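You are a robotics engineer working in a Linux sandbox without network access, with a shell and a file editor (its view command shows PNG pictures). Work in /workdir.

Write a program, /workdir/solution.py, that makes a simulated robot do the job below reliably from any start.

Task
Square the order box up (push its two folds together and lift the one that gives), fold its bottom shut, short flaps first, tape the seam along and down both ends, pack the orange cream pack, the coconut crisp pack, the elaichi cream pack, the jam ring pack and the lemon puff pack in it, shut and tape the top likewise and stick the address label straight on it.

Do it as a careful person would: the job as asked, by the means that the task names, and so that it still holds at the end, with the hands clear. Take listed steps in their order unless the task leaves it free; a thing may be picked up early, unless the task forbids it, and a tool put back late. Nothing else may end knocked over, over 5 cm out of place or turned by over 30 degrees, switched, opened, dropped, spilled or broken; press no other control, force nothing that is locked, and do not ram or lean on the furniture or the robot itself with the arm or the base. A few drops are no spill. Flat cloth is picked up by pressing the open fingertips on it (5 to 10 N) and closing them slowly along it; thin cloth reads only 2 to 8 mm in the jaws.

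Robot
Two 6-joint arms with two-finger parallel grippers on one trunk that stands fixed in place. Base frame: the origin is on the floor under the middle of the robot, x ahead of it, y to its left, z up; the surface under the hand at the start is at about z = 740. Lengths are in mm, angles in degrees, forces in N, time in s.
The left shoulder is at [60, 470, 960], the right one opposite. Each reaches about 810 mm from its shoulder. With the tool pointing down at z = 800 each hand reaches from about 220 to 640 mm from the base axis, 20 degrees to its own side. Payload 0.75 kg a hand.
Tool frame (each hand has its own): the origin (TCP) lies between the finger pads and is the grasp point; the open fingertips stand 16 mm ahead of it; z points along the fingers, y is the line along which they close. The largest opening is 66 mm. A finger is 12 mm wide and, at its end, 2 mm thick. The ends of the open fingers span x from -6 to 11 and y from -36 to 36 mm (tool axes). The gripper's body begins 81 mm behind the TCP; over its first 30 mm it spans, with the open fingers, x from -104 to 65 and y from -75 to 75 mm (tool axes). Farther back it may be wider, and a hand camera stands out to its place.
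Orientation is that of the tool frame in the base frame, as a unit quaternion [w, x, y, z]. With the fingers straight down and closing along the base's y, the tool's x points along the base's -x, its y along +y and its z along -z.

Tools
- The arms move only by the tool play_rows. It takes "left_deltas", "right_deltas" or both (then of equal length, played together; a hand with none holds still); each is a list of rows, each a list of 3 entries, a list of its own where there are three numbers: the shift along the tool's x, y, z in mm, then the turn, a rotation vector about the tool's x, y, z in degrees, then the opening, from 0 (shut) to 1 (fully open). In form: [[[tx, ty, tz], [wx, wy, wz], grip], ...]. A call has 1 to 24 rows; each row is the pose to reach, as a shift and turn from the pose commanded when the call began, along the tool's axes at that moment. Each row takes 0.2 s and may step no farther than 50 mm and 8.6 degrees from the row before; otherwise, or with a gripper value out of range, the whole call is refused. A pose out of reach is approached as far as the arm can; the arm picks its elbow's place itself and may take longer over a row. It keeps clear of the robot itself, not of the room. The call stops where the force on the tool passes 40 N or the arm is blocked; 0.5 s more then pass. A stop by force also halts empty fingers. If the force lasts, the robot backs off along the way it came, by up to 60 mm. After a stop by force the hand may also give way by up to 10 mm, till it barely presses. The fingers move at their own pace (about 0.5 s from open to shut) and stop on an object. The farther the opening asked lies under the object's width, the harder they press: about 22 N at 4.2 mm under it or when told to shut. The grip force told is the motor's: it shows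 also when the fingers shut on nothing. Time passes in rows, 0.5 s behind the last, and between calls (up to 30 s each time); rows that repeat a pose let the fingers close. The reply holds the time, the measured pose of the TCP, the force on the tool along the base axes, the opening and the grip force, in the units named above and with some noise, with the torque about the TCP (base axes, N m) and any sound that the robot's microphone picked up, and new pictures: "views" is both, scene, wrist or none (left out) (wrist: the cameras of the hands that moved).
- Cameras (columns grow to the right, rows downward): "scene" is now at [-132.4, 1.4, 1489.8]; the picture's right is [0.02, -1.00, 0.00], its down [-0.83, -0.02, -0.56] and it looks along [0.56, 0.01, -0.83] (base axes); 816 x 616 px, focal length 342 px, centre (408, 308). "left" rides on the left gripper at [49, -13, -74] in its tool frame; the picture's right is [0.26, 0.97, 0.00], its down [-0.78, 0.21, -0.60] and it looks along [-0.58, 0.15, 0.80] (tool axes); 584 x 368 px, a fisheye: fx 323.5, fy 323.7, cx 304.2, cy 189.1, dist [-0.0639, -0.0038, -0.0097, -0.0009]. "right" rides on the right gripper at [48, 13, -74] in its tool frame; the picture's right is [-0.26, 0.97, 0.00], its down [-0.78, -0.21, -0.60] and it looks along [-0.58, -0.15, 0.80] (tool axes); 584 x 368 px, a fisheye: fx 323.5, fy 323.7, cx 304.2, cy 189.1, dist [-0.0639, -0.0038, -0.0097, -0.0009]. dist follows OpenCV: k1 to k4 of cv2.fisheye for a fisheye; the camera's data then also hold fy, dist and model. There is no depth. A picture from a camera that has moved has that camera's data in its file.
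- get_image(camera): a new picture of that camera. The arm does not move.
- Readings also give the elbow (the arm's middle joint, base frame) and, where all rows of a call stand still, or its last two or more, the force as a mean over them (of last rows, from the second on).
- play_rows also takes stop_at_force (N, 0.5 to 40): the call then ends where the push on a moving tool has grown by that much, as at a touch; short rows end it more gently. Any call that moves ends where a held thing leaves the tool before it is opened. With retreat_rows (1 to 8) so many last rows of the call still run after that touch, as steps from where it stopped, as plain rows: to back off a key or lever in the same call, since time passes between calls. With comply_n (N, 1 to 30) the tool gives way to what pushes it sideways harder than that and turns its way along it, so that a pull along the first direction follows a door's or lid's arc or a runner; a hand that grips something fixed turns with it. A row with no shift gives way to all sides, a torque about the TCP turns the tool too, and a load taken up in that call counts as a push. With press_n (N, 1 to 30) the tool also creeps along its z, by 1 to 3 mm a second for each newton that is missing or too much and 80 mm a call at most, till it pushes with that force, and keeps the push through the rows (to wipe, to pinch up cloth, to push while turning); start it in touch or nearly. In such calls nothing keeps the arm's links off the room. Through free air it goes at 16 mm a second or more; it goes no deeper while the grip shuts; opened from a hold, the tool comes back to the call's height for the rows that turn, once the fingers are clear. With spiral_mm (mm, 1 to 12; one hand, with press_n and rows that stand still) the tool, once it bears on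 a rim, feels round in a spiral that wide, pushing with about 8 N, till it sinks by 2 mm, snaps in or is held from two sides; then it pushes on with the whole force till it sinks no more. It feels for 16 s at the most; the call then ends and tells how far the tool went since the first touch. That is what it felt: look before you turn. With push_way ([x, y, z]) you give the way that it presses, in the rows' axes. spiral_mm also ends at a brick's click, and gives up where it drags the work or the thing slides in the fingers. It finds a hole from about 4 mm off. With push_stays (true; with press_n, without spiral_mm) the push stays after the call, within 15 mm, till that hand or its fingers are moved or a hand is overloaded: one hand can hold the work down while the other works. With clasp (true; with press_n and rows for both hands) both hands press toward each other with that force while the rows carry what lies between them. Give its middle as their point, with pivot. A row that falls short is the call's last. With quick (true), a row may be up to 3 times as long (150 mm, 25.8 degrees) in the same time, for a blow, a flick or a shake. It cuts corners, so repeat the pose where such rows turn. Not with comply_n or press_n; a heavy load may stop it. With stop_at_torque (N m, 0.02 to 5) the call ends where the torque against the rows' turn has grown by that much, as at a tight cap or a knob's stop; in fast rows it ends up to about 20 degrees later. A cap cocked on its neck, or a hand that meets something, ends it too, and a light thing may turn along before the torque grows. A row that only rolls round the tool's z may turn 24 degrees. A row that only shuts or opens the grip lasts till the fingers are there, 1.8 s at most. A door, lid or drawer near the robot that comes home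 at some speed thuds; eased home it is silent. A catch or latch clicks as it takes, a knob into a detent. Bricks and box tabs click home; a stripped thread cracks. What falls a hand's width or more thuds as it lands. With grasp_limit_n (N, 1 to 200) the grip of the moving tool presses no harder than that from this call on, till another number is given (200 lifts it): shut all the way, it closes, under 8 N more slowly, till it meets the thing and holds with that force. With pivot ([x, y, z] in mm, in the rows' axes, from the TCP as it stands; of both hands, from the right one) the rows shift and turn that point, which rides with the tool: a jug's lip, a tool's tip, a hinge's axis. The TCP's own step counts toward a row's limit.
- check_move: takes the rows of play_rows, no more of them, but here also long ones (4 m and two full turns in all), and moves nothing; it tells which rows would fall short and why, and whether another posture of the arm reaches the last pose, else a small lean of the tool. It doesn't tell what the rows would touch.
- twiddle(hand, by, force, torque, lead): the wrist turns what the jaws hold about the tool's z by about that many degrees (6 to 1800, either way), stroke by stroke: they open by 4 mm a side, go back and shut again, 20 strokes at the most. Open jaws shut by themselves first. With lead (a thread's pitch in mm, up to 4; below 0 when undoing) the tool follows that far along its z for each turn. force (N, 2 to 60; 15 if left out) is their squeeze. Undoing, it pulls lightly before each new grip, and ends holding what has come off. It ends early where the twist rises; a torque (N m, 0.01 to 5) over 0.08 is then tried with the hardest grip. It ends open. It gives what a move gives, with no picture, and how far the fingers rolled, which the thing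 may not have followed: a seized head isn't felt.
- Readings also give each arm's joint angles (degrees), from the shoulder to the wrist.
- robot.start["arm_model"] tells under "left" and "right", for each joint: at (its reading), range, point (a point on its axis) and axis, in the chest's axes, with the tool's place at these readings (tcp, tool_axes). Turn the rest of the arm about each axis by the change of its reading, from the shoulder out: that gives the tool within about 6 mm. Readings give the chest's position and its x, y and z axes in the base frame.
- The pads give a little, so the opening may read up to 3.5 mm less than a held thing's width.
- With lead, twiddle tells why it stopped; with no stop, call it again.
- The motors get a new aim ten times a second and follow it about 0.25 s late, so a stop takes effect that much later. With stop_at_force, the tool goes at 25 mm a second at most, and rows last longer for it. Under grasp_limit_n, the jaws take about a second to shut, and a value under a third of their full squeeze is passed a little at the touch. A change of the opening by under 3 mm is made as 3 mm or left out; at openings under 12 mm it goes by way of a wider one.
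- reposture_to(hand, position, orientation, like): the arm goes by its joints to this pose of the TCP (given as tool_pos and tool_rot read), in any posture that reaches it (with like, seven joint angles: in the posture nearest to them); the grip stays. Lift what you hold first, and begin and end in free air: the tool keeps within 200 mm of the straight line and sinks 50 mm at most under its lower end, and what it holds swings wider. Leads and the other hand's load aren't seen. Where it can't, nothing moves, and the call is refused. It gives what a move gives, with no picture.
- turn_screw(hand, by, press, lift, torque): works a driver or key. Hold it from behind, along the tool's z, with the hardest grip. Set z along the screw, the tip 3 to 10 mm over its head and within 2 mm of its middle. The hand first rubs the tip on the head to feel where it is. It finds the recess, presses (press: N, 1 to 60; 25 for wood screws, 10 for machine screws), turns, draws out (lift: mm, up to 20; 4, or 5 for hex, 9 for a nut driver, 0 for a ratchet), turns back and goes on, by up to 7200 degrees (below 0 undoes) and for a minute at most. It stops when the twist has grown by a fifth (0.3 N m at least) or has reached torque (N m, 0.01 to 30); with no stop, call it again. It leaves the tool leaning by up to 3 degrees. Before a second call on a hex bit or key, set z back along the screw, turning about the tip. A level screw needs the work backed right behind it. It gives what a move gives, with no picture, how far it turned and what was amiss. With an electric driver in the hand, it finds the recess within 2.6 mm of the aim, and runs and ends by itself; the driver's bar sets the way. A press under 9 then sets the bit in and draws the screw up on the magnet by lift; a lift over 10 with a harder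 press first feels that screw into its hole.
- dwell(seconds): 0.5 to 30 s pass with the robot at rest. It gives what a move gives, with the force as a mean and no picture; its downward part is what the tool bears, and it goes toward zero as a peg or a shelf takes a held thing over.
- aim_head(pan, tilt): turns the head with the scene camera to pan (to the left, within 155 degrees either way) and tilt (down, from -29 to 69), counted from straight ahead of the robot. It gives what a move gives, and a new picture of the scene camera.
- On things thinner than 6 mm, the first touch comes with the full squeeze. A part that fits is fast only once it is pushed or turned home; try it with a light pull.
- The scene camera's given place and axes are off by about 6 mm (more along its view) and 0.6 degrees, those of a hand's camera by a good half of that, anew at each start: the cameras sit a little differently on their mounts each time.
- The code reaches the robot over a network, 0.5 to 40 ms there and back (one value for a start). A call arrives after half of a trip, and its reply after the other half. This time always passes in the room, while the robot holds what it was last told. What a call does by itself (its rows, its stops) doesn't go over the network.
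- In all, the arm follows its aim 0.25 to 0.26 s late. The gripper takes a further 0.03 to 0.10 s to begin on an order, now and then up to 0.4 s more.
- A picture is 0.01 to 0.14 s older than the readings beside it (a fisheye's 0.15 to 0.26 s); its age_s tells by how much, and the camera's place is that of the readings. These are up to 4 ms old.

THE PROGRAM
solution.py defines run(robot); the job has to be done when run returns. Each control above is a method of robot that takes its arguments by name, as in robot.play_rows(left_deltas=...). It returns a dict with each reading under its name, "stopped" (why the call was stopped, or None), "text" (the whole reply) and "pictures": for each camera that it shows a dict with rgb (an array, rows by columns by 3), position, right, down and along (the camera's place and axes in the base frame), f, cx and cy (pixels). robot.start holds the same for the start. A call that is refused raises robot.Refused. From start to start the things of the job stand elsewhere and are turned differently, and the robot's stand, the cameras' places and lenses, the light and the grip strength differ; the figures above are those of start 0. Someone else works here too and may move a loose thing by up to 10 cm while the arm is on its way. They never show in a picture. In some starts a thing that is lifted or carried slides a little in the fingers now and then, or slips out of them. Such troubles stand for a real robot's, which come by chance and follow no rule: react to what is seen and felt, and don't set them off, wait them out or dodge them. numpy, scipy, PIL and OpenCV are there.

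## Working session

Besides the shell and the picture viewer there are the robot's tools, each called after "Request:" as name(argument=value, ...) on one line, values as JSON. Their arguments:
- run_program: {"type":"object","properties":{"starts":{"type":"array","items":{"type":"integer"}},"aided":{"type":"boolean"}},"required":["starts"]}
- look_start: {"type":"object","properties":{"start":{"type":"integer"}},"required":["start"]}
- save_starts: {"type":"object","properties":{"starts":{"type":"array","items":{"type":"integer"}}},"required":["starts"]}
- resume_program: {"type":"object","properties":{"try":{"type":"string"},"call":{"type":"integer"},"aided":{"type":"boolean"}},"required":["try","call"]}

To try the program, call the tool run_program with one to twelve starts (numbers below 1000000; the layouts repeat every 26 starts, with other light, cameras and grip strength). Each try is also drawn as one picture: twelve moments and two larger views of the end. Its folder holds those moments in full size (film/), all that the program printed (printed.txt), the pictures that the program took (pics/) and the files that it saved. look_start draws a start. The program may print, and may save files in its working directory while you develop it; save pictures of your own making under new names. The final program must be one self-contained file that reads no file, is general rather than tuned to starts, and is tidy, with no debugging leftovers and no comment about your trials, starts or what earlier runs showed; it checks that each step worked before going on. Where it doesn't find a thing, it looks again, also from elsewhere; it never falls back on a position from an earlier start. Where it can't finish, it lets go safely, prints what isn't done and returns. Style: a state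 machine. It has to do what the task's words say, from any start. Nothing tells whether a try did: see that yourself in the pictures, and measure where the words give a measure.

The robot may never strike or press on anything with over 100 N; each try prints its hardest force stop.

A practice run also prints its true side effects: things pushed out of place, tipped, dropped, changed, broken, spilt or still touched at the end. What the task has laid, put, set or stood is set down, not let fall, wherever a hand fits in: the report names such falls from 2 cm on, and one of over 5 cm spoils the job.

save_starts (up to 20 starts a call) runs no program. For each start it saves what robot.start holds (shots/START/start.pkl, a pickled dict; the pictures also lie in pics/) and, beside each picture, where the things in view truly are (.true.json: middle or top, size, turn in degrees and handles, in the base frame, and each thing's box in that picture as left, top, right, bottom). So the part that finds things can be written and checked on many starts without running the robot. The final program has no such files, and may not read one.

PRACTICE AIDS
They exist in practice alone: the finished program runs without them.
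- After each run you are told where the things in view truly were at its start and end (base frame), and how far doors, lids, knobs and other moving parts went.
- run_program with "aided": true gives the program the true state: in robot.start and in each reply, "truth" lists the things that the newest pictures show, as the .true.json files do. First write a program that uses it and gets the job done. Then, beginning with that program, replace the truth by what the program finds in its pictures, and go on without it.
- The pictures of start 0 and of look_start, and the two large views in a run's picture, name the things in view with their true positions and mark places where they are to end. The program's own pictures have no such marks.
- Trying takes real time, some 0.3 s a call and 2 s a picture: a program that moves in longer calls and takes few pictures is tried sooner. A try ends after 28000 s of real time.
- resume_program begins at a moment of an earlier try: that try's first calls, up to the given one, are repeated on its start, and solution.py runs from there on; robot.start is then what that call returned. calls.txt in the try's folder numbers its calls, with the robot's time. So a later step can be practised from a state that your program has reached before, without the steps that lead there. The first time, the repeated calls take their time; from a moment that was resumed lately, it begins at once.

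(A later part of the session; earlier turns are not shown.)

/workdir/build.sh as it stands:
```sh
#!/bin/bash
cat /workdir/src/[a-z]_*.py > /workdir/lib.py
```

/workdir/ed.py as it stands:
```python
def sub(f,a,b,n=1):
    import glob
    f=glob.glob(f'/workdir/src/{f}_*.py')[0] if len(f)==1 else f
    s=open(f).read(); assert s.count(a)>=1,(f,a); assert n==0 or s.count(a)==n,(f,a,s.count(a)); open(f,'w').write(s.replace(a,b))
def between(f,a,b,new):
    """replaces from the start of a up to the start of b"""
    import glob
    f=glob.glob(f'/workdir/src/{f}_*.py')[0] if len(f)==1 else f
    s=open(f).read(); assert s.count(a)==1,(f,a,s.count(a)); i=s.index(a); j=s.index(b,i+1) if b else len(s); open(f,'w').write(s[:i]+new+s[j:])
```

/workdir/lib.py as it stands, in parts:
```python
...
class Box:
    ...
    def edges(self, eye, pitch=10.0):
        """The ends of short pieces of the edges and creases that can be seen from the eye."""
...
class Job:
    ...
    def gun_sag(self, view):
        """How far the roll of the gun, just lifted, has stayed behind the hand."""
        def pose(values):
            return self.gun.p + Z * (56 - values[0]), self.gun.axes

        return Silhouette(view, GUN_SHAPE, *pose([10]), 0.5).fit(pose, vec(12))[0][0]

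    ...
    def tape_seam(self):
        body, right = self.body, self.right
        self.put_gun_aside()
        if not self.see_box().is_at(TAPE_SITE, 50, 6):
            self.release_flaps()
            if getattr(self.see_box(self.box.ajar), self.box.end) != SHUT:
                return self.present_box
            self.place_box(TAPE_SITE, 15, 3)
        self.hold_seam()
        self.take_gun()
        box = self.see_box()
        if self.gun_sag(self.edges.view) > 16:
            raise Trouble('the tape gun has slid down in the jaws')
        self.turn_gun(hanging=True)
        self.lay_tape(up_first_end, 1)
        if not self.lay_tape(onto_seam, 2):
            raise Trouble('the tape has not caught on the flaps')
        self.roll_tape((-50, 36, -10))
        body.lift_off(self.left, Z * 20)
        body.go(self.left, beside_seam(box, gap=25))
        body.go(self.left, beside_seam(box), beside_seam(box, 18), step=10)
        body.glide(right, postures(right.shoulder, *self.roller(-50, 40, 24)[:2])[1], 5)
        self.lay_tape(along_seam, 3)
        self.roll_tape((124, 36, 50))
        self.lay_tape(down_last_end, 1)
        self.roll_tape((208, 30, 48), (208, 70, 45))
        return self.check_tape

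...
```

```bash
cd /workdir && cat src/a_geom.py src/b_arms.py
```

```text
from collections import Counter
from contextlib import suppress
from dataclasses import dataclass, replace
from functools import cached_property, partial

import cv2
import numpy as np
from scipy.ndimage import map_coordinates
from scipy.spatial.distance import cdist
from scipy.spatial.transform import Rotation

X, Y, Z = np.eye(3)
TABLE = 740.0


class Trouble(Exception):
    """A step did not give the result that it should have."""


# ---------------------------------------------------------------- geometry

def vec(*values):
    return np.array(values, float)


def unit(v):
    return np.asarray(v, float) / np.linalg.norm(v)


def sind(a):
    return np.sin(np.radians(a))


def cosd(a):
    return np.cos(np.radians(a))


def wrap(a, period=360.0):
    return (a + period / 2) % period - period / 2


def heading(v):
    return np.degrees(np.arctan2(v[1], v[0]))


def turn(v):
    """Rotation matrix of a rotation vector in degrees."""
    return cv2.Rodrigues(np.radians(np.asarray(v, float)))[0]


def turn_of(R):
    return np.degrees(Rotation.from_matrix(R).as_rotvec())


def frame(z, y):
    """Tool axes from the way the fingers point and the line they close along."""
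    z = unit(z)
    y = unit(y - z * (y @ z))
    return np.column_stack([np.cross(y, z), y, z])


def from_quat(q):
    return Rotation.from_quat([q[1], q[2], q[3], q[0]]).as_matrix()


def to_quat(R):
    x, y, z, w = Rotation.from_matrix(R).as_quat().tolist()
    return [w, x, y, z]


# -------------------------------------------------------------- kinematics
# Joints: waist, shoulder, elbow, forearm roll, wrist pitch, wrist roll.

UPPER_ARM, FOREARM, HAND, ELBOW_CRANK = 305.9, 300.0, 200.0, 11.25
JOINT_LOW = vec(-175, -104, 2, -175, -105, -175)
JOINT_HIGH = vec(175, 70, 178, 175, 126, 175)


def chain(shoulder, q):
    """Tool position and axes, and a point and the axis of each joint."""
    waist = turn(Z * q[0])
    elbow = shoulder + waist @ vec(sind(q[1] + ELBOW_CRANK), 0, cosd(q[1] + ELBOW_CRANK)) * UPPER_ARM
    fore = waist @ turn(Y * (q[1] + q[2] - 90))
    wrist = elbow + FOREARM * fore[:, 0]
    rolled = fore @ turn(X * q[3])
    hand = rolled @ turn(Y * q[4]) @ turn(X * q[5])
    R = np.column_stack([-hand[:, 2], hand[:, 1], hand[:, 0]])
    points = np.array([shoulder, shoulder, elbow, wrist, wrist, wrist])
    axes = np.array([Z, waist[:, 1], waist[:, 1], fore[:, 0], rolled[:, 1], hand[:, 0]])
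    return wrist + HAND * R[:, 2], R, points, axes


def jacobian(shoulder, q, at):
    """Shift of a point (mm) and turn (degrees) for a degree of each joint."""
    _, _, points, axes = chain(shoulder, q)
    return np.vstack([np.radians(np.cross(axes, at - points)).T, axes.T])


def postures(shoulder, p, R):
    """Both wrist postures that give a tool pose; none if it is out of reach."""
    w = p - HAND * R[:, 2] - shoulder
    d = np.linalg.norm(w)
    if not 60 < d < UPPER_ARM + FOREARM - 0.5:
        return []
    lift = np.degrees(np.arccos((UPPER_ARM ** 2 + d * d - FOREARM ** 2) / (2 * UPPER_ARM * d)))
    bend = np.degrees(np.arccos((d * d - UPPER_ARM ** 2 - FOREARM ** 2) / (2 * UPPER_ARM * FOREARM)))
    arm = [heading(w), np.degrees(np.arctan2(np.hypot(w[0], w[1]), w[2])) - lift - ELBOW_CRANK, bend + ELBOW_CRANK]
    fore = turn(Z * arm[0]) @ turn(Y * (arm[1] + arm[2] - 90))
    M = fore.T @ np.column_stack([R[:, 2], R[:, 1], -R[:, 0]])
    a, b, c = np.degrees([np.arctan2(M[1, 0], -M[2, 0]), np.arccos(np.clip(M[0, 0], -1, 1)),
                          np.arctan2(M[0, 1], M[0, 2])])
    return [vec(*arm, a, b, c), vec(*arm, wrap(a + 180), -b, wrap(c + 180))]


def joint_room(q):
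    """Degrees left to the nearest joint limit."""
    return min((q - JOINT_LOW).min(), (JOINT_HIGH - q).min())


# ----------------------------------------------------------------- cameras

class View:
    """A picture with the pose and the lens of the camera that took it."""

    def __init__(self, picture):
        self.rgb = picture['rgb']
        self.p = np.array(picture['position'], float)
        u, _, vt = np.linalg.svd(np.column_stack([picture['right'], picture['down'], picture['along']]))
        self.R = u @ vt
        self.focal = vec(picture['f'], picture.get('fy', picture['f']))
        self.centre = vec(picture['cx'], picture['cy'])
        self.dist = picture.get('dist')

    def _stretch(self, angle):
        a2, k = angle * angle, self.dist
        return 1 + a2 * (k[0] + a2 * (k[1] + a2 * (k[2] + a2 * k[3])))

    def pixel(self, points):
        q = (np.asarray(points, float) - self.p) @ self.R
        if self.dist is None:
            return q[..., :2] / np.maximum(q[..., 2:], 1.0) * self.focal + self.centre
        r = np.hypot(q[..., 0], q[..., 1]) + 1e-9
        angle = np.arctan2(r, q[..., 2])
        scale = angle * self._stretch(np.minimum(angle, 1.15)) / r
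        return q[..., :2] * scale[..., None] * self.focal + self.centre

    def ray(self, pixels):
        m = (np.asarray(pixels, float) - self.centre) / self.focal
        if self.dist is None:
            q = np.concatenate([m, np.ones_like(m[..., :1])], -1)
        else:
            r = np.linalg.norm(m, axis=-1, keepdims=True) + 1e-9
            angle = r
            for _ in range(10):
                angle = r / self._stretch(np.minimum(angle, 1.15))
            q = np.concatenate([m / r * np.sin(angle), np.cos(angle)], -1)
        q = q @ self.R.T
        return q / np.linalg.norm(q, axis=-1, keepdims=True)

    def on_level(self, pixels, z):
        d = self.ray(pixels)
        return self.p + d * (z - self.p[2]) / d[..., 2:]


# -------------------------------------------------------------------- arms

TIP = 16.0                                              # fingertips ahead of the TCP
SAG = vec(0, 0.15, -0.10, 0, 0, 0)                      # motors rest this far off their aim ...
SAG_PER_NM = vec(0, 0.145, 0.155, 0.45, 0.30, 0.5)      # ... and this much more under load
GIVE_PER_NM = vec(0.8, 0.21, 0.25, 0.9, 0.45, 4.5)       # what they give to a push on the tool
DRAG = vec(0.08, 0.20, 0.14, 0.17, 0.25, 0.30)          # friction makes them trail by this ...
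DRAG_PER_NM = vec(0, 0.085, 0.105, 0.40, 0.05, 0.3)     # ... and by this much more under load
MOST_TORQUE = 10.0                                      # the shoulder cannot bear much more (N m)


class Arm:
    """One arm. Poses are true ones: joint offsets, sag and friction are allowed for here."""

    def __init__(self, name, reading):
        self.name = name
        self.side = 1 if name == 'left' else -1
        self.signs = vec(-1, 1, 1, -1, 1, -1) if name == 'left' else np.ones(6)
        self.shoulder = np.array(reading['chest position']) + reading['arm_model'][name]['point'][1]
        self.offset = np.zeros(6)
        self.mount = (np.zeros(3), np.eye(3))
        self.way = np.zeros(6)
        self.push = np.zeros(3)
        self.hold(None)
        self.read(reading)
        self.grip = min(1.0, self.opening / 66)
        self.aim = (self.read_p, self.read_R)
        self.goal_q = self.q

    def hold(self, thing, weight=0.0, middle=TIP * Z, contact=TIP * Z, corners=(), underside=Z):
        """Notes what the hand holds, with its points and the side that is to stay down, in tool axes."""
        self.holds, self.load, self.contact, self.underside = thing, (weight, middle), contact, underside
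        self.carried = np.reshape(corners, (-1, 3))

    def read(self, reading):
        self.motors = np.array(reading[self.name + '_joint angles'])[[0, 1, 3, 4, 5, 6]] * self.signs
        self.read_p = np.array(reading[self.name + '_tool_pos'])
        self.read_R = from_quat(reading[self.name + '_tool_rot'])
        self.force = np.array(reading[self.name + '_wrist_force'])
        self.opening = reading[self.name + '_opening']

    @property
    def q(self):
        return self.motors + self.offset

    @property
    def pose(self):
        """Where the tool is."""
        p, R = chain(self.shoulder, self.q)[:2]
        p0, R0 = chain(self.shoulder, self.motors)[:2]
        return self.read_p + p - p0, R @ R0.T @ self.read_R

    @property
    def goal(self):
        """Where the tool was last sent."""
        return chain(self.shoulder, self.goal_q)[:2]

    @property
    def lag(self):
        """How far the point of contact is held off its goal."""
        (p, R), (goal_p, goal_R) = self.pose, self.goal
        return p - goal_p + (R - goal_R) @ self.contact

    def solve(self, p, R, near=None):
        """The joint angles for a pose that lie nearest to the given ones."""
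        near = self.goal_q if near is None else near
        found = postures(self.shoulder, p, R)
        if not found:
            raise Trouble(f'the {self.name} arm cannot reach {np.round(p)}')
        return min(found, key=lambda q: np.abs(q - near).sum())

    def torque(self, q):
        """What the weight of the arm and its load puts on each joint (N m)."""
        p, R, points, axes = chain(self.shoulder, q)
        shoulder, elbow, wrist = points[1:4]
        weights = [((shoulder + elbow) / 2, 7.8, 2), (elbow + 0.35 * (wrist - elbow), 3.1, 3),
                   (elbow + 0.8 * (wrist - elbow), 3.9, 4), (wrist + 40 * R[:, 2], 1.2, 5),
                   (wrist + 100 * R[:, 2] - 10 * R[:, 0], 6.4, 6), (p + R @ self.load[1], self.load[0], 6)]
        torque = np.zeros(6)
        for at, newtons, joints in weights:
            torque[:joints] += newtons / 1000 * (np.cross(at - points, -Z) * axes).sum(1)[:joints]
        return torque

    def give(self, q):
        """How the joints yield (degrees) to a newton along each axis at the point of contact."""
        p, R, points, axes = chain(self.shoulder, q)
        return GIVE_PER_NM[:, None] * np.cross(axes, p + R @ self.contact - points) / 1000

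    @property
    def felt(self):
        """The force with which the tool pushes, from how far the joints are held off their aim."""
        give, off = self.give(self.q), self.q - self.goal_q
        trust = 1 / vec(0.1, 0.2, 0.2, 0.3, 0.25, 0.5)
        return self.push - np.linalg.lstsq(give * trust[:, None], off * trust, rcond=None)[0]

    def command(self, q, way, push):
        """The pose to command so that the joints, moving this way, rest at q and push with this force."""
        torque = self.torque(q)
        lead = (DRAG + DRAG_PER_NM * np.abs(torque)) * way - SAG - SAG_PER_NM * torque + self.give(q) @ push
        return chain(self.shoulder, q - self.offset + lead)[:2]

    def plan(self, path):
        """Rows (joints, way, commanded pose, grip, push) along a path of (position, axes, grip, push)."""
        q, way, rows = self.goal_q, self.way, []
        for p, R, grip, push in path:
            new = self.solve(p, R, q)
            if joint_room(new - self.offset) < 1 or np.abs(new - q).max() > 22:
                raise Trouble(f'the {self.name} arm has no posture for {np.round(p)}')
            q, way = new, np.clip(way + (new - q) / 0.15, -1, 1)
            rows.append((q, way, self.command(q, way, push), grip, push))
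        return rows


class Body:
    """The robot: both arms and the cameras."""

    def __init__(self, robot):
        self.robot = robot
        self.left, self.right = self.arms = Arm('left', robot.start), Arm('right', robot.start)
        self.head_shift, self.head_turn = np.zeros(3), np.eye(3)
        self.gains = {}
        self.blocks = {}
        self.heard = ''

    def call(self, name, **arguments):
        try:
            reply = getattr(self.robot, name)(**arguments)
        except self.robot.Refused as refusal:
            raise Trouble(f'{name} was refused: {refusal}') from None
        if 'left_tool_pos' in reply:
            for arm in self.arms:
                arm.read(reply)
        self.heard += str(reply.get('heard', ''))
        return reply

    def look(self, arm=None):
        """A picture from an arm's camera or, with none, from the head's."""
        name = arm.name if arm else 'scene'
        self.call('dwell', seconds=0.5)
        view = View(self.call('get_image', camera=name)['pictures'][name])
        view.arm, view.gains = arm, self.gains.get(name)
        if arm is None:
            view.p, view.R = view.p + self.head_shift, self.head_turn @ view.R
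        else:
            p, view.tool = arm.pose
            to_true = view.tool @ arm.read_R.T
            view.p = p + to_true @ (view.p - arm.read_p) + view.tool @ arm.mount[0]
            view.R = view.tool @ arm.mount[1] @ arm.read_R.T @ view.R
            view.q = arm.q
        return view

    def swing(self, arm, q, splits=3):
        """Takes an arm through free air to these joint angles, in halves if the whole way is refused."""
        way = np.clip(arm.way + (q - arm.q) / 0.15, -1, 1)
        p, R = arm.command(q, way, np.zeros(3))
        like = np.insert((q - arm.offset) * arm.signs, 2, 0.0)
        try:
            reply = self.call('reposture_to', hand=arm.name, position=p.tolist(), orientation=to_quat(R),
                              like=like.tolist())
        except Trouble:
            if not splits:
                raise
            self.swing(arm, (arm.goal_q + q) / 2, splits - 1)
            return self.swing(arm, q, splits - 1)
        arm.goal_q, arm.way, arm.aim, arm.push = q, way, (p, R), np.zeros(3)
        if reply['stopped']:
            arm.goal_q, arm.aim = arm.q, (arm.read_p, arm.read_R)
            raise Trouble(f'the {arm.name} arm was stopped on its way')

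    def glide(self, arm, q, legs):
        """Takes the point of contact along a straight line by the joints, which also gets past a straight wrist."""
        start = arm.goal_q
        ends = [p + R @ arm.contact for p, R, *_ in (chain(arm.shoulder, start), chain(arm.shoulder, q))]
        for k in np.linspace(0, 1, legs + 1)[1:]:
            now = start + (q - start) * k
            for _ in range(10):
                p, R = chain(arm.shoulder, now)[:2]
                at = p + R @ arm.contact
                now[:3] += np.linalg.solve(jacobian(arm.shoulder, now, at)[:3, :3], ends[0] + (ends[1] - ends[0]) * k - at)
            self.swing(arm, now)

    def move(self, routes, step=24.0, spin=6.0, wait=0):
        """Moves arms in step along their lists of (position, axes, grip, push); None keeps a value."""
        paths = {arm: [(*arm.goal, arm.grip, arm.push)] for arm in routes}
        for i in range(max(map(len, routes.values()))):
            legs, count = {}, 1
            for arm, route in routes.items():
                old = paths[arm][-1]
                new = tuple(route[min(i, len(route) - 1)]) + (None,) * 3
                p, R, grip, push = (was if now is None else now for was, now in zip(old, new))
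                shift, twist, more = p - old[0], turn_of(old[1].T @ R), push - old[3]
                legs[arm] = (old, shift, twist, grip, more)
                count = max(count, np.linalg.norm(shift) / step + np.linalg.norm(more) / 3,
                            np.linalg.norm(twist) / spin + np.linalg.norm(more) / 10)
            count = int(np.ceil(count - 1e-6))
            for arm, (old, shift, twist, grip, more) in legs.items():
                paths[arm] += [(old[0] + shift * k / count, old[1] @ turn(twist * k / count), grip,
                                old[3] + more * k / count) for k in range(1, count + 1)]
        plans = {arm: arm.plan(path[1:] + path[-1:] * wait) for arm, path in paths.items()}
        for first in range(0, len(next(iter(plans.values()))), 24):
            self._play({arm: rows[first:first + 24] for arm, rows in plans.items()})

    def _play(self, plans):
        deltas = {arm.name + '_deltas': [[(arm.aim[1].T @ (p - arm.aim[0])).tolist(),
                                          turn_of(arm.aim[1].T @ R).tolist(), float(grip)]
                                         for _, _, (p, R), grip, _ in rows] for arm, rows in plans.items()}
        reply = self.call('play_rows', **deltas)
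        if reply['stopped'] or any('out of reach' in key for key in reply):
            for arm, rows in plans.items():
                _, arm.way, _, arm.grip, _ = min(rows, key=lambda row: np.abs(row[0] - arm.q).sum())
                arm.goal_q, arm.aim, arm.push = arm.q, (arm.read_p, arm.read_R), np.zeros(3)
            for arm in plans:
                with suppress(Trouble):
                    self.swing(arm, arm.q, splits=0)
            raise Trouble(reply['stopped'] or 'a hand fell short of its path')
        for arm, rows in plans.items():
            arm.goal_q, arm.way, arm.aim, arm.grip, arm.push = rows[-1]

    def go(self, arm, *route, **options):
        self.move({arm: route}, **options)

    def both(self, *pairs, **options):
        self.move(dict(zip(self.arms, zip(*pairs))), **options)

    def grip(self, arm, grip, wait=3):
        self.go(arm, (None, None, grip), wait=wait)

    def lift_off(self, arm, *shifts):
        """Ends a push and takes the hand through these shifts from where it is."""
        p, R = arm.goal
        self.go(arm, (p, R, None, np.zeros(3)), *[(p + shift, R) for shift in shifts], step=15)
```

```bash
cd /workdir && python - <<'E'
from ed import *
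sub('h',"self.gun_sag(self.edges.view) > 16","self.gun_sag(self.edges.view) > 21")
E
./build.sh; cat dry2.py; cat drystub.py | head -150; cat mk.sh
```

```text
"""kinematic dry run of the whole job with stubbed vision: python dry2.py start [noise seed]"""
import sys,os,json,traceback; sys.path.insert(0,'/workdir')
from tap import *
import tap,lib
tap.DRY[0]=True
S=int(sys.argv[1]); NOISE=float(sys.argv[2]) if len(sys.argv)>2 else 0; rnd=np.random.default_rng(int(sys.argv[3]) if len(sys.argv)>3 else S)
st=pickle.load(open(f'/workdir/shots/{S}/start.pkl','rb'))
import glob
T={}
for f in glob.glob(f'/workdir/shots/{S}/**/*.true.json',recursive=True):
    j=json.load(open(f)); j=j if isinstance(j,list) else j.get('things',j)
    T.update({t['name']:t for t in j})
def cen(t): return np.array(t.get('centre') or t.get('middle') or t.get('top'),float)
def stack(): return [t.name for t in traceback.extract_stack()]
class Fake:
    class Refused(Exception): pass
    def __init__(s):
        s.r={k:v for k,v in st.items() if k!='pictures'}; s.r['stopped']=None; s.start=dict(s.r); s.t=0
        s.arms={n:Arm(n,s.start) for n in('left','right')}; s.aim={n:a.aim for n,a in s.arms.items()}; s.q={n:a.motors for n,a in s.arms.items()}; s.low={}; s.w={'left':0,'right':0}
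    def check(s):
        b=tap.JOB[0].body; P={a.name:outline(a,s.q[a.name]) for a in b.arms}
        A=np.vstack([p for p,_ in P.values()]); r=np.concatenate([r for _,r in P.values()])
        vals=[('hands',(cdist(P['left'][0],P['right'][0])-P['left'][1][:,None]-P['right'][1]).min()),('table',(A[:,2]-r).min()-740),('stand',(FURNITURE[1].distance(A)-r).min()),('pitch',min(abs(q[4]) for q in s.q.values())),('room',min(joint_room(q) for q in s.q.values())),('torqueL',-abs(b.left.torque(s.q['left'])[1])*10),('torque',-abs(b.right.torque(s.q['right'])[1])*10)]
        vals+=[(k,(bl.distance(A)-r).min()) for k,bl in b.blocks.items() if k in('feeder','leaflet')]
        st_=[n for n in stack() if n in STATES][-1:]
        for k,v in vals:
            k=(k,)+tuple(st_)
            if v<s.low.get(k,(1e9,))[0]: s.low[k]=(round(float(v)),where(),[I(chain(a.shoulder,s.q[a.name])[0]) for a in b.arms])
    def put(s,name,p,R,near):
        a=getattr(tap.JOB[0],name); qs=postures(a.shoulder,p,R)
        if not qs: say('OUT OF REACH',name,I(p),where()); return
        q=min(qs,key=lambda q:np.abs(q-near).sum()); s.q[name]=q
        q=q+SAG+SAG_PER_NM*a.torque(q); p,R=chain(a.shoulder,q)[:2]
        s.r[name+'_joint angles']=np.insert(q*a.signs,2,0).tolist(); s.r[name+'_tool_pos']=p.tolist(); s.r[name+'_tool_rot']=to_quat(R)
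    def reply(s,**k): s.r['time']=s.t; return dict(s.r,**k)
    def play_rows(s,**k):
        Q={}; K=stack()
        for name in s.arms:
            rows=k.get(name+'_deltas')
            if not rows: continue
            p0,R0=s.aim[name]; last=(p0,R0); n=len(rows)
            for t,w,g in rows:
                p,R=p0+R0@t,R0@turn(w); d=turn_of(last[1].T@R)
                if np.linalg.norm(p-last[0])>50 or np.linalg.norm(d)>8.6: raise s.Refused(f'step {np.linalg.norm(p-last[0]):.0f} mm {np.linalg.norm(d):.1f} deg')
                last=(p,R); s.put(name,p,R,s.q[name]); Q.setdefault(name,[]).append(s.q[name])
            s.aim[name]=last
            w=22 if 'take_gun' in K else 46 if 'take_pack' in K else 3 if 'carry_box' in K else s.w[name]
            s.w[name]=w if 66*g<w else 0; s.r[name+'_opening']=max(66*g,s.w[name])
        for i in range(0,n,2):
            for name in Q: s.q[name]=Q[name][i]
            s.check()
        s.t+=n*.2+.5; return s.reply(heard='rip') if 'roll_tape' in K else s.reply()
    def reposture_to(s,hand,position,orientation,like):
        s.aim[hand]=(np.array(position),from_quat(orientation)); s.put(hand,*s.aim[hand],np.array(like)[[0,1,3,4,5,6]]*s.arms[hand].signs); s.t+=3; s.check(); return s.reply()
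    def dwell(s,seconds): s.t+=seconds; return s.reply()
    def aim_head(s,**k): return s.reply()
    def get_image(s,camera):
        return s.reply(pictures={camera:dict(rgb=np.zeros((4,4,3),np.uint8),position=[0,0,1500],right=[0,-1,0],down=[-1,0,0],along=[0,0,-1],f=330,cx=292,cy=184)})
def thing(k): return next(t for n,t in T.items() if n==k)
moved=[None]
class E:
    def __init__(s,v): s.view=v
    def search(s,box,*a):
        job=tap.JOB[0]; K=stack()
        if 'survey' in K:
            t=thing('order box'); return replace(box,x=cen(t)[0],y=cen(t)[1],yaw=t['yaw']%180)
        key=(box.roll,box.shear,box.bottom,box.top,round(box.x),round(box.y))
        if 'approach' not in K and box is job.box and key!=moved[0]:
            box=replace(box,x=box.x+rnd.uniform(-1,1)*8*NOISE,y=box.y+rnd.uniform(-1,1)*8*NOISE,yaw=box.yaw+rnd.uniform(-1,1)*3*NOISE)
            moved[0]=(box.roll,box.shear,box.bottom,box.top,round(box.x),round(box.y))
        return box
    def rate(s,b): j=tap.JOB[0].box; return -abs(b.roll-j.roll)-abs(b.shear-j.shear)
    def clarity(s,b): return .2
    def settle(s,b): return b
    def fit_flaps(s,b,*a): return b
    def fit_shear(s,b,a): return b
lib.EdgeMap=E
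lib.white_balance=lambda v:np.ones(3); lib.calibrate=lambda *a:None
lib.find_label=lambda v:Place(cen(thing('address label'))*(1,1,0)+Z*LABEL_LEVEL,wrap(thing('address label')['yaw'],90))
g=dict(centre=[rnd.uniform(409,474),rnd.uniform(-343,-203),769],yaw=rnd.uniform(-25,25))
T.setdefault('order box',dict(centre=[476,193,742],yaw=-80))
lib.find_gun=lambda v:tap.JOB[0].gun or Place(cen(g)*(1,1,0)+Z*GUN_LEVEL,g['yaw'])
lib.find_pack=lambda v,name,*a:Place(cen(thing(name))*(1,1,0)+Z*PACK_LEVEL,thing(name)['yaw'])
lib.fit_place=lambda v,sh,p,*a:(p,.9); lib.taped=lambda v,s,a:np.ones(len(s),bool)
class Sil:
    def __init__(s,*a): pass
    def fit(s,pose,steps): return np.zeros(len(steps)),.9
lib.Silhouette=Sil; lib.find_roller=lambda v,p:np.array([rnd.uniform(-2,6),rnd.uniform(0,20)])
if os.path.exists('/workdir/drystub.py'): exec(open('/workdir/drystub.py').read())
os.makedirs(f'/workdir/tmp/dry{S}',exist_ok=True); os.chdir(f'/workdir/tmp/dry{S}')
f=Fake(); job=dev(f,troubles=int(os.environ.get('TR',0)))
out=open('out.txt').read().splitlines()
print('\n'.join(l[:200] for l in out if not l.startswith('    ') or os.environ.get('V') or 'File' in l) if not os.environ.get('Q') else '\n'.join(l[:200] for l in out if '!!' in l or 'END' in l or 'Error' in l or 'OUT OF' in l))
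lim=dict(hands=15,table=0,stand=15,pitch=6,room=4,torque=-100,torqueL=-100,feeder=8,leaflet=15)
for k,v in f.low.items():
    if v[0]<lim[k[0]]: print('LOW',k,v)
Arm.felt=property(lambda s:s.push); Arm.lag=property(lambda s:np.zeros(3))
#!/bin/bash
# mk.sh "args of dev()" -> writes the dev solution.py
./build.sh; printf 'import sys; sys.path.insert(0,"/workdir")\nfrom tap import *\n%b\ndef run(robot): dev(robot,%s)\n' "$2" "$1" > /workdir/solution.py
```

```bash
cd /workdir && cat src/e_box.py src/f_things.py
```

```text
# ------------------------------------------------------------ seeing the box

UPRIGHT, LYING, BOTTOM_UP = 0, 90, 180
OPEN, SHUT = (0, 0, 0, 0), (90, 90, 90, 90)
FLAP = 91.0


@dataclass(frozen=True)
class Box:
    """The order box. Its axes are its length, front to back, and bottom to top.

    Walls and flaps are listed as front, left, back, right; a flap is open at 0 and shut at 90 degrees."""
    x: float
    y: float
    yaw: float
    roll: float = LYING
    shear: float = 90.0
    bottom: tuple = OPEN
    top: tuple = OPEN

    @cached_property
    def axes(self):
        return turn(Z * self.yaw) @ turn(X * self.roll)

    @cached_property
    def panels(self):
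        """The four corners of each wall and each flap, with the box resting on the table."""
        side = vec(-cosd(self.shear), sind(self.shear), 0) * 180
        folds = [vec(-130, -90, 0), vec(130, -90, 0), vec(130, -90, 0) + side, vec(-130, -90, 0) + side]
        walls, flaps = [], []
        for i in range(4):
            out = np.cross(unit(folds[(i + 1) % 4] - folds[i]), Z)
            a, b = folds[i] + 2 * out, folds[(i + 1) % 4] + 2 * out
            half = Z * (49 if i % 2 else 53)
            walls.append([a - half, b - half, b + half, a + half])
            for up, angle in ((-1, self.bottom[i]), (1, self.top[i])):
                reach = FLAP * (Z * up * cosd(angle) - out * sind(angle))
                flaps.append([a + up * half, a + up * half + reach, b + up * half + reach, b + up * half])
        corners = np.array(walls + flaps) @ self.axes.T
        return corners + vec(self.x, self.y, TABLE + 2 * (self.roll != BOTTOM_UP) - corners[..., 2].min())

    @property
    def centre(self):
        return self.panels[0].mean(0) + 92 * self.axes[:, 1]

    @property
    def level_axes(self):
        """The directions along and across the box on the table."""
        return turn(Z * self.yaw).T[:2]

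    @property
    def end(self):
        """Which end is up."""
        return 'bottom' if self.roll == BOTTOM_UP else 'top'

    @property
    def lid(self):
        """The middle of the upper face."""
        return self.centre + Z * (180 * sind(self.shear) - 87 if self.roll == LYING else 55)

    @property
    def block(self):
        axes = turn(Z * self.yaw)
        corners = self.panels.reshape(-1, 3) @ axes
        return Block(axes @ (corners.min(0) + corners.max(0)) / 2, np.ptp(corners, axis=0) + 4, axes)

    @property
    def ajar(self):
        """The box with its long flaps sprung back after they were shut."""
        return replace(self, **{self.end: (50, 88, 50, 88)})

    def at(self, site, part=1.0):
        """The box after this part of the way to a site (x, y, yaw)."""
        return replace(self, x=self.x + (site[0] - self.x) * part, y=self.y + (site[1] - self.y) * part,
                       yaw=self.yaw + (site[2] - self.yaw) * part)

    def is_at(self, site, mm, degrees):
        return np.hypot(self.x - site[0], self.y - site[1]) < mm and abs(self.yaw - site[2]) < degrees

    def hides(self, eye, points):
        """Which points lie behind the card as seen from the eye."""
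        origin = self.panels[:, 0]
        sides = self.panels[:, [1, 3]] - origin[:, None]
        sizes = np.linalg.norm(sides, axis=2)
        normal = np.cross(sides[:, 0], sides[:, 1]) / sizes.prod(1)[:, None]
        rays = points - eye
        depth = ((origin - eye) * normal).sum(1) / (rays @ normal.T + 1e-9)
        hits = np.einsum('npk,psk->nps', eye + depth[..., None] * rays[:, None] - origin, sides) / sizes
        behind = np.abs(np.einsum('npk,pk->np', points[:, None] - origin, normal)) > 3
        return (behind & (depth < 1) & (depth > 0) & ((hits > 1) & (hits < sizes - 1)).all(2)).any(1)

    def edges(self, eye, pitch=10.0):
        """The ends of short pieces of the edges and creases that can be seen from the eye."""
        pieces = []
        for corners in self.panels:
            for a, b in zip(corners[:3], corners[1:]):
                marks = np.linspace(a, b, int(np.linalg.norm(b - a) / pitch) + 1)
                pieces.append(np.stack([marks[:-1], marks[1:]], 1))
        pieces = np.concatenate(pieces)
        return pieces[~self.hides(eye, pieces.mean(1))]

    def with_flap(self, end, i, angle):
        angles = list(getattr(self, end))
        angles[i] = angle
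        return replace(self, **{end: tuple(angles)})


def chroma(view):
    """Log brightness, warmth (red over blue) and redness (red over green) of each pixel."""
    log = np.log(view.rgb.astype(np.float32) + 4)
    return log.mean(2), log[..., 0] - log[..., 2], log[..., 0] - log[..., 1]


class EdgeMap:
    """How clearly a picture shows an edge or a thin line, at each pixel and in each of 16 directions."""

    def __init__(self, view):
        self.view = view
        bright, warm, _ = chroma(view)
        rows, columns = np.mgrid[-10:11, -10:11].astype(np.float32)
        fine = []
        for angle in np.arange(16) * 180 / 16:
            along, across = columns * cosd(angle) + rows * sind(angle), rows * cosd(angle) - columns * sind(angle)
            bell = np.exp(-along ** 2 / 32 - across ** 2 / 2.4)
            step, line = bell * across, bell * (across ** 2 - (bell * across ** 2).sum() / bell.sum())
            energy = np.sqrt(sum((weight * cv2.filter2D(channel, -1, kernel / np.abs(kernel).sum())) ** 2
                                 for channel, kernel, weight in ((bright, step, 1), (bright, line, 1.3), (warm, step, 2))))
            strength = energy / (energy + 0.04)
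            fine.append(strength - cv2.GaussianBlur(strength, (0, 0), 4))
        self.fine = np.array(fine)
        self.wide = np.array([cv2.GaussianBlur(cv2.dilate(layer, np.ones((3, 3))), (0, 0), 1.2) for layer in fine])

    def outline(self, box, pitch=10.0):
        """A box's visible pieces of edge, and the pixels that each stands for; overlapping ones share them."""
        pieces = box.edges(self.view.p, pitch)
        ends = self.view.pixel(pieces)
        run, middle = ends[:, 1] - ends[:, 0], ends.mean(1)
        length = np.linalg.norm(run, axis=1) + 1e-6
        way, apart = run / length[:, None], middle[None] - middle[:, None]
        along = np.abs((apart * way[:, None]).sum(2))
        across = apart[..., 0] * way[:, None, 1] - apart[..., 1] * way[:, None, 0]
        overlap = np.clip((length + length[:, None]) / 2 - along, 0, np.minimum(length, length[:, None]))
        shared = (overlap * np.exp(-across ** 2 / 8) * (way @ way.T) ** 16).sum(1)
        return pieces, length ** 2 / shared

    def strength(self, pieces, maps):
        ends = self.view.pixel(pieces)
        run, middle = ends[..., 1, :] - ends[..., 0, :], ends.mean(-2)
        layer = np.rint(np.arctan2(run[..., 1], run[..., 0]) * 16 / np.pi) % 16
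        return map_coordinates(maps, [layer, middle[..., 1], middle[..., 0]], order=1)

    def rate(self, box):
        pieces, weights = self.outline(box)
        return (self.strength(pieces, self.fine) - 0.06) @ weights

    def clarity(self, box):
        pieces, weights = self.outline(box)
        return self.strength(pieces, self.fine) @ weights / weights.sum()

    def settle(self, box, reach=4.0):
        """Shifts and turns a box till its edges lie on those of the picture."""
        (pieces, weights), middle = self.outline(box), vec(box.x, box.y, 0)
        steps, best = lattice(*[(-1, 0, 1)] * 3) * (1, 1, 0.4), np.zeros(3)
        while reach > 0.2:
            tries = best + steps * reach
            turns = Rotation.from_rotvec(tries[:, 2:] * Z, degrees=True).as_matrix()
            moved = np.einsum('tij,nej->tnei', turns, pieces - middle) + (middle + tries * (1, 1, 0))[:, None, None]
            pick = (self.strength(moved, self.fine) @ weights).argmax()
            best, reach = tries[pick], reach * (0.5 if pick == 13 else 0.95)
        return replace(box, x=box.x + best[0], y=box.y + best[1], yaw=box.yaw + best[2])

    def search(self, box, reach, swing):
        """The best place for a box of this shape within a reach (mm) and a swing (degrees) of where it is given."""
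        shifts = lattice(*[np.arange(-reach, reach + 1, 8)] * 2, [0])
        found = []
        for yaw in box.yaw + np.arange(-swing, swing + 1, 3):
            pieces, weights = self.outline(replace(box, yaw=yaw), 30)
            scores = (self.strength(pieces + shifts[:, None, None], self.wide) - 0.1) @ weights
            found += [(scores[i], box.x + shifts[i, 0], box.y + shifts[i, 1], yaw) for i in scores.argsort()[-2:]]
        return max((self.settle(replace(box, x=x, y=y, yaw=yaw)) for _, x, y, yaw in sorted(found)[-5:]), key=self.rate)

    def fit_flaps(self, box, end, which, angles=range(-12, 150, 3)):
        for i in which:
            box = max((box.with_flap(end, i, angle) for angle in angles), key=self.rate)
        return box

    def fit_shear(self, box, angles):
        return max((replace(box, shear=angle) for angle in angles), key=self.rate)


# --------------------------------------------------- seeing the other things

WOOD = vec(150, 119, 85)
# Hue from and to, saturation from and to, and brightness from and to, once the wood looks like WOOD.
COLOURS = {'red': (-20, 9, 0.5, 1, 35, 999), 'tape': (18, 40, 0.58, 1, 45, 999), 'orange': (4, 34, 0.68, 1, 70, 999),
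           'yellow': (43, 85, 0.5, 1, 45, 999), 'green': (95, 140, 0.35, 1, 60, 999), 'tray': (140, 175, 0.3, 1, 25, 130),
           'white': (-180, 180, 0, 0.22, 135, 999), 'robot': (-180, 180, 0, 0.35, 0, 85)}
PACKS = {'orange cream pack': 'orange', 'coconut crisp pack': 'white', 'elaichi cream pack': 'green',
         'jam ring pack': 'red', 'lemon puff pack': 'yellow'}


def circle(radius, count=16):
    angles = np.arange(count) * 360 / count
    return radius * np.column_stack([cosd(angles), sind(angles), 0 * angles])


def cylinder(centre, radius, low, high):
    return np.vstack([circle(radius) + (*centre, z) for z in (low, high)])


# Shapes are lists of a colour and the corners of a convex part. The gun's x runs from its handle to its roll.
PACK_SHAPE = np.vstack([cylinder((0, 0), 23, -52, 52)[:, ::-1], lattice((-67, 67), (-23, 23), [0])])
LABEL_SHAPE = [('white', lattice((-57, 57), (-38, 38), [0]))]
ROLL, ROLLER = vec(34, 7.5, 0), vec(141.5, -50.5, 0)
GUN_SHAPE = [('tape', cylinder(ROLL[:2], 55, -22, 26)), ('red', cylinder(ROLL[:2], 37, 26, 27)),
             ('red', lattice((-153, -33), (-28, -7), (-16, 20)))]
HELD_GUN_SHAPE = [('tape', np.vstack([cylinder(ROLLER[:2], 12, -22, 26), cylinder((27, -46), 1, -22, 26)])),
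                  GUN_SHAPE[0], GUN_SHAPE[2]]
GUN_LEVEL, PACK_LEVEL = TABLE + 28, TABLE + 24


@dataclass(frozen=True)
class Place:
    p: np.ndarray
    yaw: float

    @property
    def axes(self):
        return turn(Z * self.yaw)


def white_balance(views):
    """The gains that give the table's wood its usual colour in one camera's pictures."""
    spots, logs = lattice(range(280, 900, 8), range(-550, 600, 8), [TABLE]), []
    for view in views:
        pixels = np.rint(view.pixel(spots)).astype(int)
        ahead = (spots - view.p) @ view.R[:, 2] > 0.6 * np.linalg.norm(spots - view.p, axis=1)
        columns, rows = pixels[ahead & (pixels >= 0).all(1) & (pixels < view.rgb.shape[1::-1]).all(1)].T
        logs.append(np.log(view.rgb[rows, columns] + 1.0))
    red, green, blue = np.vstack(logs).T
    wood = (red - blue > 0.25) & (np.abs(red - green - 0.27) < 0.23) & (np.abs(red - 4.65) < 0.85)
    if wood.sum() < 200:
        raise Trouble('a camera does not show the table')
    return WOOD / np.exp(np.median(red[wood]) - vec(0, np.median((red - green)[wood]), np.median((red - blue)[wood])))


def coloured(view, colour):
    """1 where a picture has this colour and 0 elsewhere."""
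    hsv = cv2.cvtColor(cv2.GaussianBlur((view.rgb * view.gains).astype(np.float32), (0, 0), 0.6), cv2.COLOR_RGB2HSV)
    hsv[..., 0] = wrap(hsv[..., 0])
    limits = np.reshape(COLOURS[colour], (3, 2))
    return ((hsv >= limits[:, 0]) & (hsv <= limits[:, 1])).all(2).astype(np.float32)


def sample(view, image, points):
    """A picture's values at a grid of points of the room."""
    pixels = view.pixel(points).astype(np.float32)
    return cv2.remap(image, pixels[..., 0], pixels[..., 1], cv2.INTER_LINEAR)


def level_grid(low, high, z, pitch):
    xs, ys = np.meshgrid(np.arange(low[0], high[0], pitch), np.arange(low[1], high[1], pitch), indexing='ij')
    return np.dstack([xs, ys, np.full(xs.shape, float(z))])


def best_bar(grid, mask, length, width, yaws=range(0, 180, 6)):
    """Where on a level grid a bar of this size holds most of a mask, with little of it round about."""
    pitch = grid[1, 0, 0] - grid[0, 0, 0]
    offsets = level_grid(*np.outer((-1, 1), (1, 1)) * (pitch * (int(length * 0.75 / pitch) + 5)) + [[0], [1]], 0, pitch)
    found = []
    for yaw in yaws:
        over = (np.abs(offsets @ turn(Z * yaw))[..., :2] - (length / 2, width / 2)).max(2)
        inside, ring = over < 0, (over > 3) & (over < 18)
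        response = cv2.filter2D(mask, -1, inside / inside.sum() - ring / ring.sum(), borderType=cv2.BORDER_CONSTANT)
        found.append((response.max(), yaw, response.argmax()))
    share, yaw, index = max(found)
    return Place(grid.reshape(-1, 3)[index], yaw), share


class Silhouette:
    """Rates how well a coloured shape covers its colours in a picture; the robot may hide parts of it."""

    def __init__(self, view, shape, p, R, miss=1.0):
        self.view, self.shape = view, shape
        pixels = view.pixel(p + np.vstack([points for _, points in shape]) @ R.T)
        size = np.linalg.norm(p - view.p) / view.focal[0]
        self.corner, self.zoom = pixels.min(0) - 45 / size, size * 1.2
        self.size = np.clip((np.ptp(pixels, axis=0) + 90 / size) * self.zoom, 8, 600).astype(int)
        self.crop = np.column_stack([np.eye(2), -self.corner]) * self.zoom
        seen = 1 - coloured(view, 'robot')
        gains = [coloured(view, colour) * (1 + miss) - miss * seen for colour, _ in shape]
        self.gains = [cv2.warpAffine(gain, self.crop, self.size.tolist()) for gain in gains]

    def cover(self, p, R):
        """The summed agreement and the area of the shape at this pose."""
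        parts = np.zeros(self.size[::-1], np.uint8)
        for i, (_, points) in enumerate(self.shape):
            pixels = (self.view.pixel(p + points @ R.T) - self.corner) * self.zoom
            cv2.fillConvexPoly(parts, cv2.convexHull(np.rint(pixels * 16).astype(np.int32)), i + 1, cv2.LINE_8, 4)
        return sum(gain[parts == i + 1].sum() for i, gain in enumerate(self.gains)), max(1, np.count_nonzero(parts))

    def fit(self, pose, steps):
        """The parameters of pose() that fit best, sought from zero on, and the share of the shape that agrees."""
        best, scale = np.zeros(len(steps)), 1.0
        score, area = self.cover(*pose(best))
        moves = np.array([move for move in np.ndindex((3,) * len(steps)) if 0 < np.count_nonzero(np.subtract(move, 1)) < 3])
        for _ in range(60):
            tries = best + (moves - 1) * steps * scale
            covers = [self.cover(*pose(values)) for values in tries]
            pick = max(range(len(tries)), key=lambda i: covers[i][0])
            if covers[pick][0] > score:
                best, (score, area) = tries[pick], covers[pick]
            elif scale < 0.1:
                break
            else:
                scale /= 2
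        return best, score / area


def fit_place(view, shape, place, miss=1.0):
    """Refines where a level thing lies; also gives the share of it that has the right colours."""
    found, share = Silhouette(view, shape, place.p, place.axes, miss).fit(
        lambda v: (place.p + place.axes @ (v[0], v[1], 0), turn(Z * (place.yaw + v[2]))), vec(6, 6, 4))
    return Place(place.p + place.axes @ (found[0], found[1], 0), place.yaw + found[2]), share


def find_label(view, low=(520, -330), high=(850, 0)):
    """The label on its feeder, or None."""
    grid = level_grid(low, high, LABEL_LEVEL, 2.0)
    place, share = best_bar(grid, sample(view, coloured(view, 'white'), grid), 114, 76, range(-45, 45, 5))
    return fit_place(view, LABEL_SHAPE, place, 0.3)[0] if share > 0.4 else None


def find_gun(view, low=(200, -720), high=(900, 300)):
    """The tape gun lying on the table with its roll up, or None."""
    grid = level_grid(low, high, GUN_LEVEL + 26, 3.0)
    radius = np.linalg.norm(level_grid((-57, -57), (58, 58), 0, 3.0), axis=2)
    core, rim = (cv2.filter2D(sample(view, coloured(view, colour), grid), -1, spot / spot.sum())
                 for colour, spot in (('red', radius < 35), ('tape', np.abs(radius - 47) < 8)))
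    if (core * rim).max() < 0.15:
        return None
    roll, red = grid.reshape(-1, 3)[(core * rim).argmax()] - Z * 26, coloured(view, 'red')
    handles = [roll + (lattice(range(-150, -35, 5), (-24, -17, -10), [0]) - ROLL) @ turn(Z * yaw).T
               for yaw in range(-180, 180, 3)]
    yaw = 3 * cv2.blur(sample(view, red, np.array(handles)).mean(1), (1, 5)).argmax() - 180
    place, share = fit_place(view, GUN_SHAPE, Place(roll - turn(Z * yaw) @ ROLL, yaw))
    return place if share > 0.3 else None


def find_roller(view, pose):
    """The slant and the sideways shift with which pose() puts the roller's black end face on a dark spot; else zeros."""
    face = ROLLER + 27 * Z + np.vstack([circle(3, 8), circle(8, 8)])
    tries = lattice(np.arange(-9, 9.1, 0.4), range(-36, 37, 3), [0])[:, :2]
    poses, red = [pose(*values) for values in tries], np.log(view.rgb[..., 0].astype(np.float32) + 8)
    inner, middle, outer = (sample(view, red, np.array([p + (face + Z * side) @ R.T for p, R in poses])).mean(1)
                            for side in (-8, 0, 8))
    contrast = np.minimum(inner, outer) - middle - ((tries / (30, 100)) ** 2).sum(1)
    return tries[contrast.argmax()] * (contrast.max() > 0.2)


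def find_pack(view, name, low, high, keep_off=()):
    """A pack lying on the tray or the table outside the given blocks, or None."""
    grid = level_grid(low, high, PACK_LEVEL, 3.0)
    mask = sample(view, coloured(view, PACKS[name]), grid)
    for block in keep_off:
        mask[block.distance(grid) < 20] = 0
    place, share = best_bar(grid, mask, 135, 52)
    return fit_place(view, [(PACKS[name], PACK_SHAPE)], place, 0.1)[0] if share > 0.2 else None


def taped(view, spots, across):
    """For each spot of a seam, whether there is tape on both its sides; hidden spots count as taped."""
    bright, warm, _ = chroma(view)
    grid = spots[:, None] + np.outer((-48, -42, 42, 48, -9, -6, 6, 9), across)
    bright, warm, hidden = (sample(view, image, grid) for image in (bright, warm, coloured(view, 'robot')))
    card = hidden[:, :4] < 0.1
    if not card.any():
        return np.ones(len(spots), bool)
    tape = (warm - np.median(warm[:, :4][card]) > 0.25) | (bright - np.median(bright[:, :4][card]) > 0.3)
    return (tape | (cv2.dilate(hidden, np.ones((3, 3))) > 0.1))[:, 4:].reshape(-1, 2, 2).any(2).all(1)
```

```bash
cd /workdir && for s in 0 2; do Q=1 python dry2.py $s 1 2>&1 | tail -20; done
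```

```text
The box is packed, taped and labelled.
  !! 891 The box is packed, taped and labelled.
END 891 t=1743 real=10
LOW ('hands', 'tape_seam') (8, 'tape_seam:1805/lay_tape:1777/roll_tape:1550', ['(367 6 932)', '(181 108 1035)'])
LOW ('pitch', 'tape_seam') (5, 'tape_seam:1802/glide:344', ['(358 6 844)', '(389 -163 1100)'])
LOW ('torque', 'tape_seam') (-106, 'tape_seam:1805/lay_tape:1777/roll_tape:1550', ['(367 6 932)', '(180 108 1013)'])
LOW ('table', 'check_tape') (-26, 'check_tape:1811/put_gun_aside:1519/put_gun:1508/glide:344', ['(254 519 1101)', '(550 -512 770)'])
LOW ('pitch', 'check_tape') (5, 'check_tape:1811/put_gun_aside:1519/put_gun:1502/turn_gun:1529', ['(254 519 1101)', '(434 1 1221)'])
LOW ('feeder', 'take_label') (-20, 'take_label:1913', ['(254 519 1101)', '(628 -188 848)'])
LOW ('table', 'return_gun') (-2, 'return_gun:1950/put_gun:1508/glide:344', ['(254 519 1101)', '(397 -294 766)'])
The box is packed, taped and labelled.
  !! 898 The box is packed, taped and labelled.
END 898 t=1762 real=9
LOW ('table', 'park_gun') (-1, 'park_gun:1584/take_gun:1448/glide:344', ['(257 520 1106)', '(378 -333 758)'])
LOW ('pitch', 'park_gun') (5, 'park_gun:1584/take_gun:1460/glide:344', ['(257 520 1106)', '(379 -331 828)'])
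LOW ('pitch', 'stand_bottom_up') (3, 'stand_bottom_up:1658/roll_box:1426/approach_both:1353/approach:1345', ['(414 129 903)', '(555 -462 995)'])
LOW ('hands', 'tape_seam') (10, 'tape_seam:1805/lay_tape:1777/roll_tape:1550', ['(376 -2 937)', '(182 86 1034)'])
LOW ('pitch', 'tape_seam') (2, 'tape_seam:1802/glide:344', ['(376 -2 937)', '(368 -190 1179)'])
LOW ('torque', 'tape_seam') (-107, 'tape_seam:1805/lay_tape:1777/roll_tape:1550', ['(377 15 844)', '(147 130 965)'])
LOW ('table', 'check_tape') (-5, 'check_tape:1811/put_gun_aside:1519/put_gun:1508/glide:344', ['(254 519 1101)', '(550 -512 770)'])
LOW ('feeder', 'take_label') (-20, 'take_label:1913', ['(254 519 1101)', '(641 -185 848)'])
LOW ('pitch', 'return_gun') (1, 'return_gun:1950/put_gun:1506/glide:344', ['(254 519 1101)', '(378 -332 819)'])
```

```bash
cd /workdir && ./mk.sh "troubles=6" && cat solution.py
```

```text
import sys; sys.path.insert(0,"/workdir")
from tap import *

def run(robot): dev(robot,troubles=6)
```

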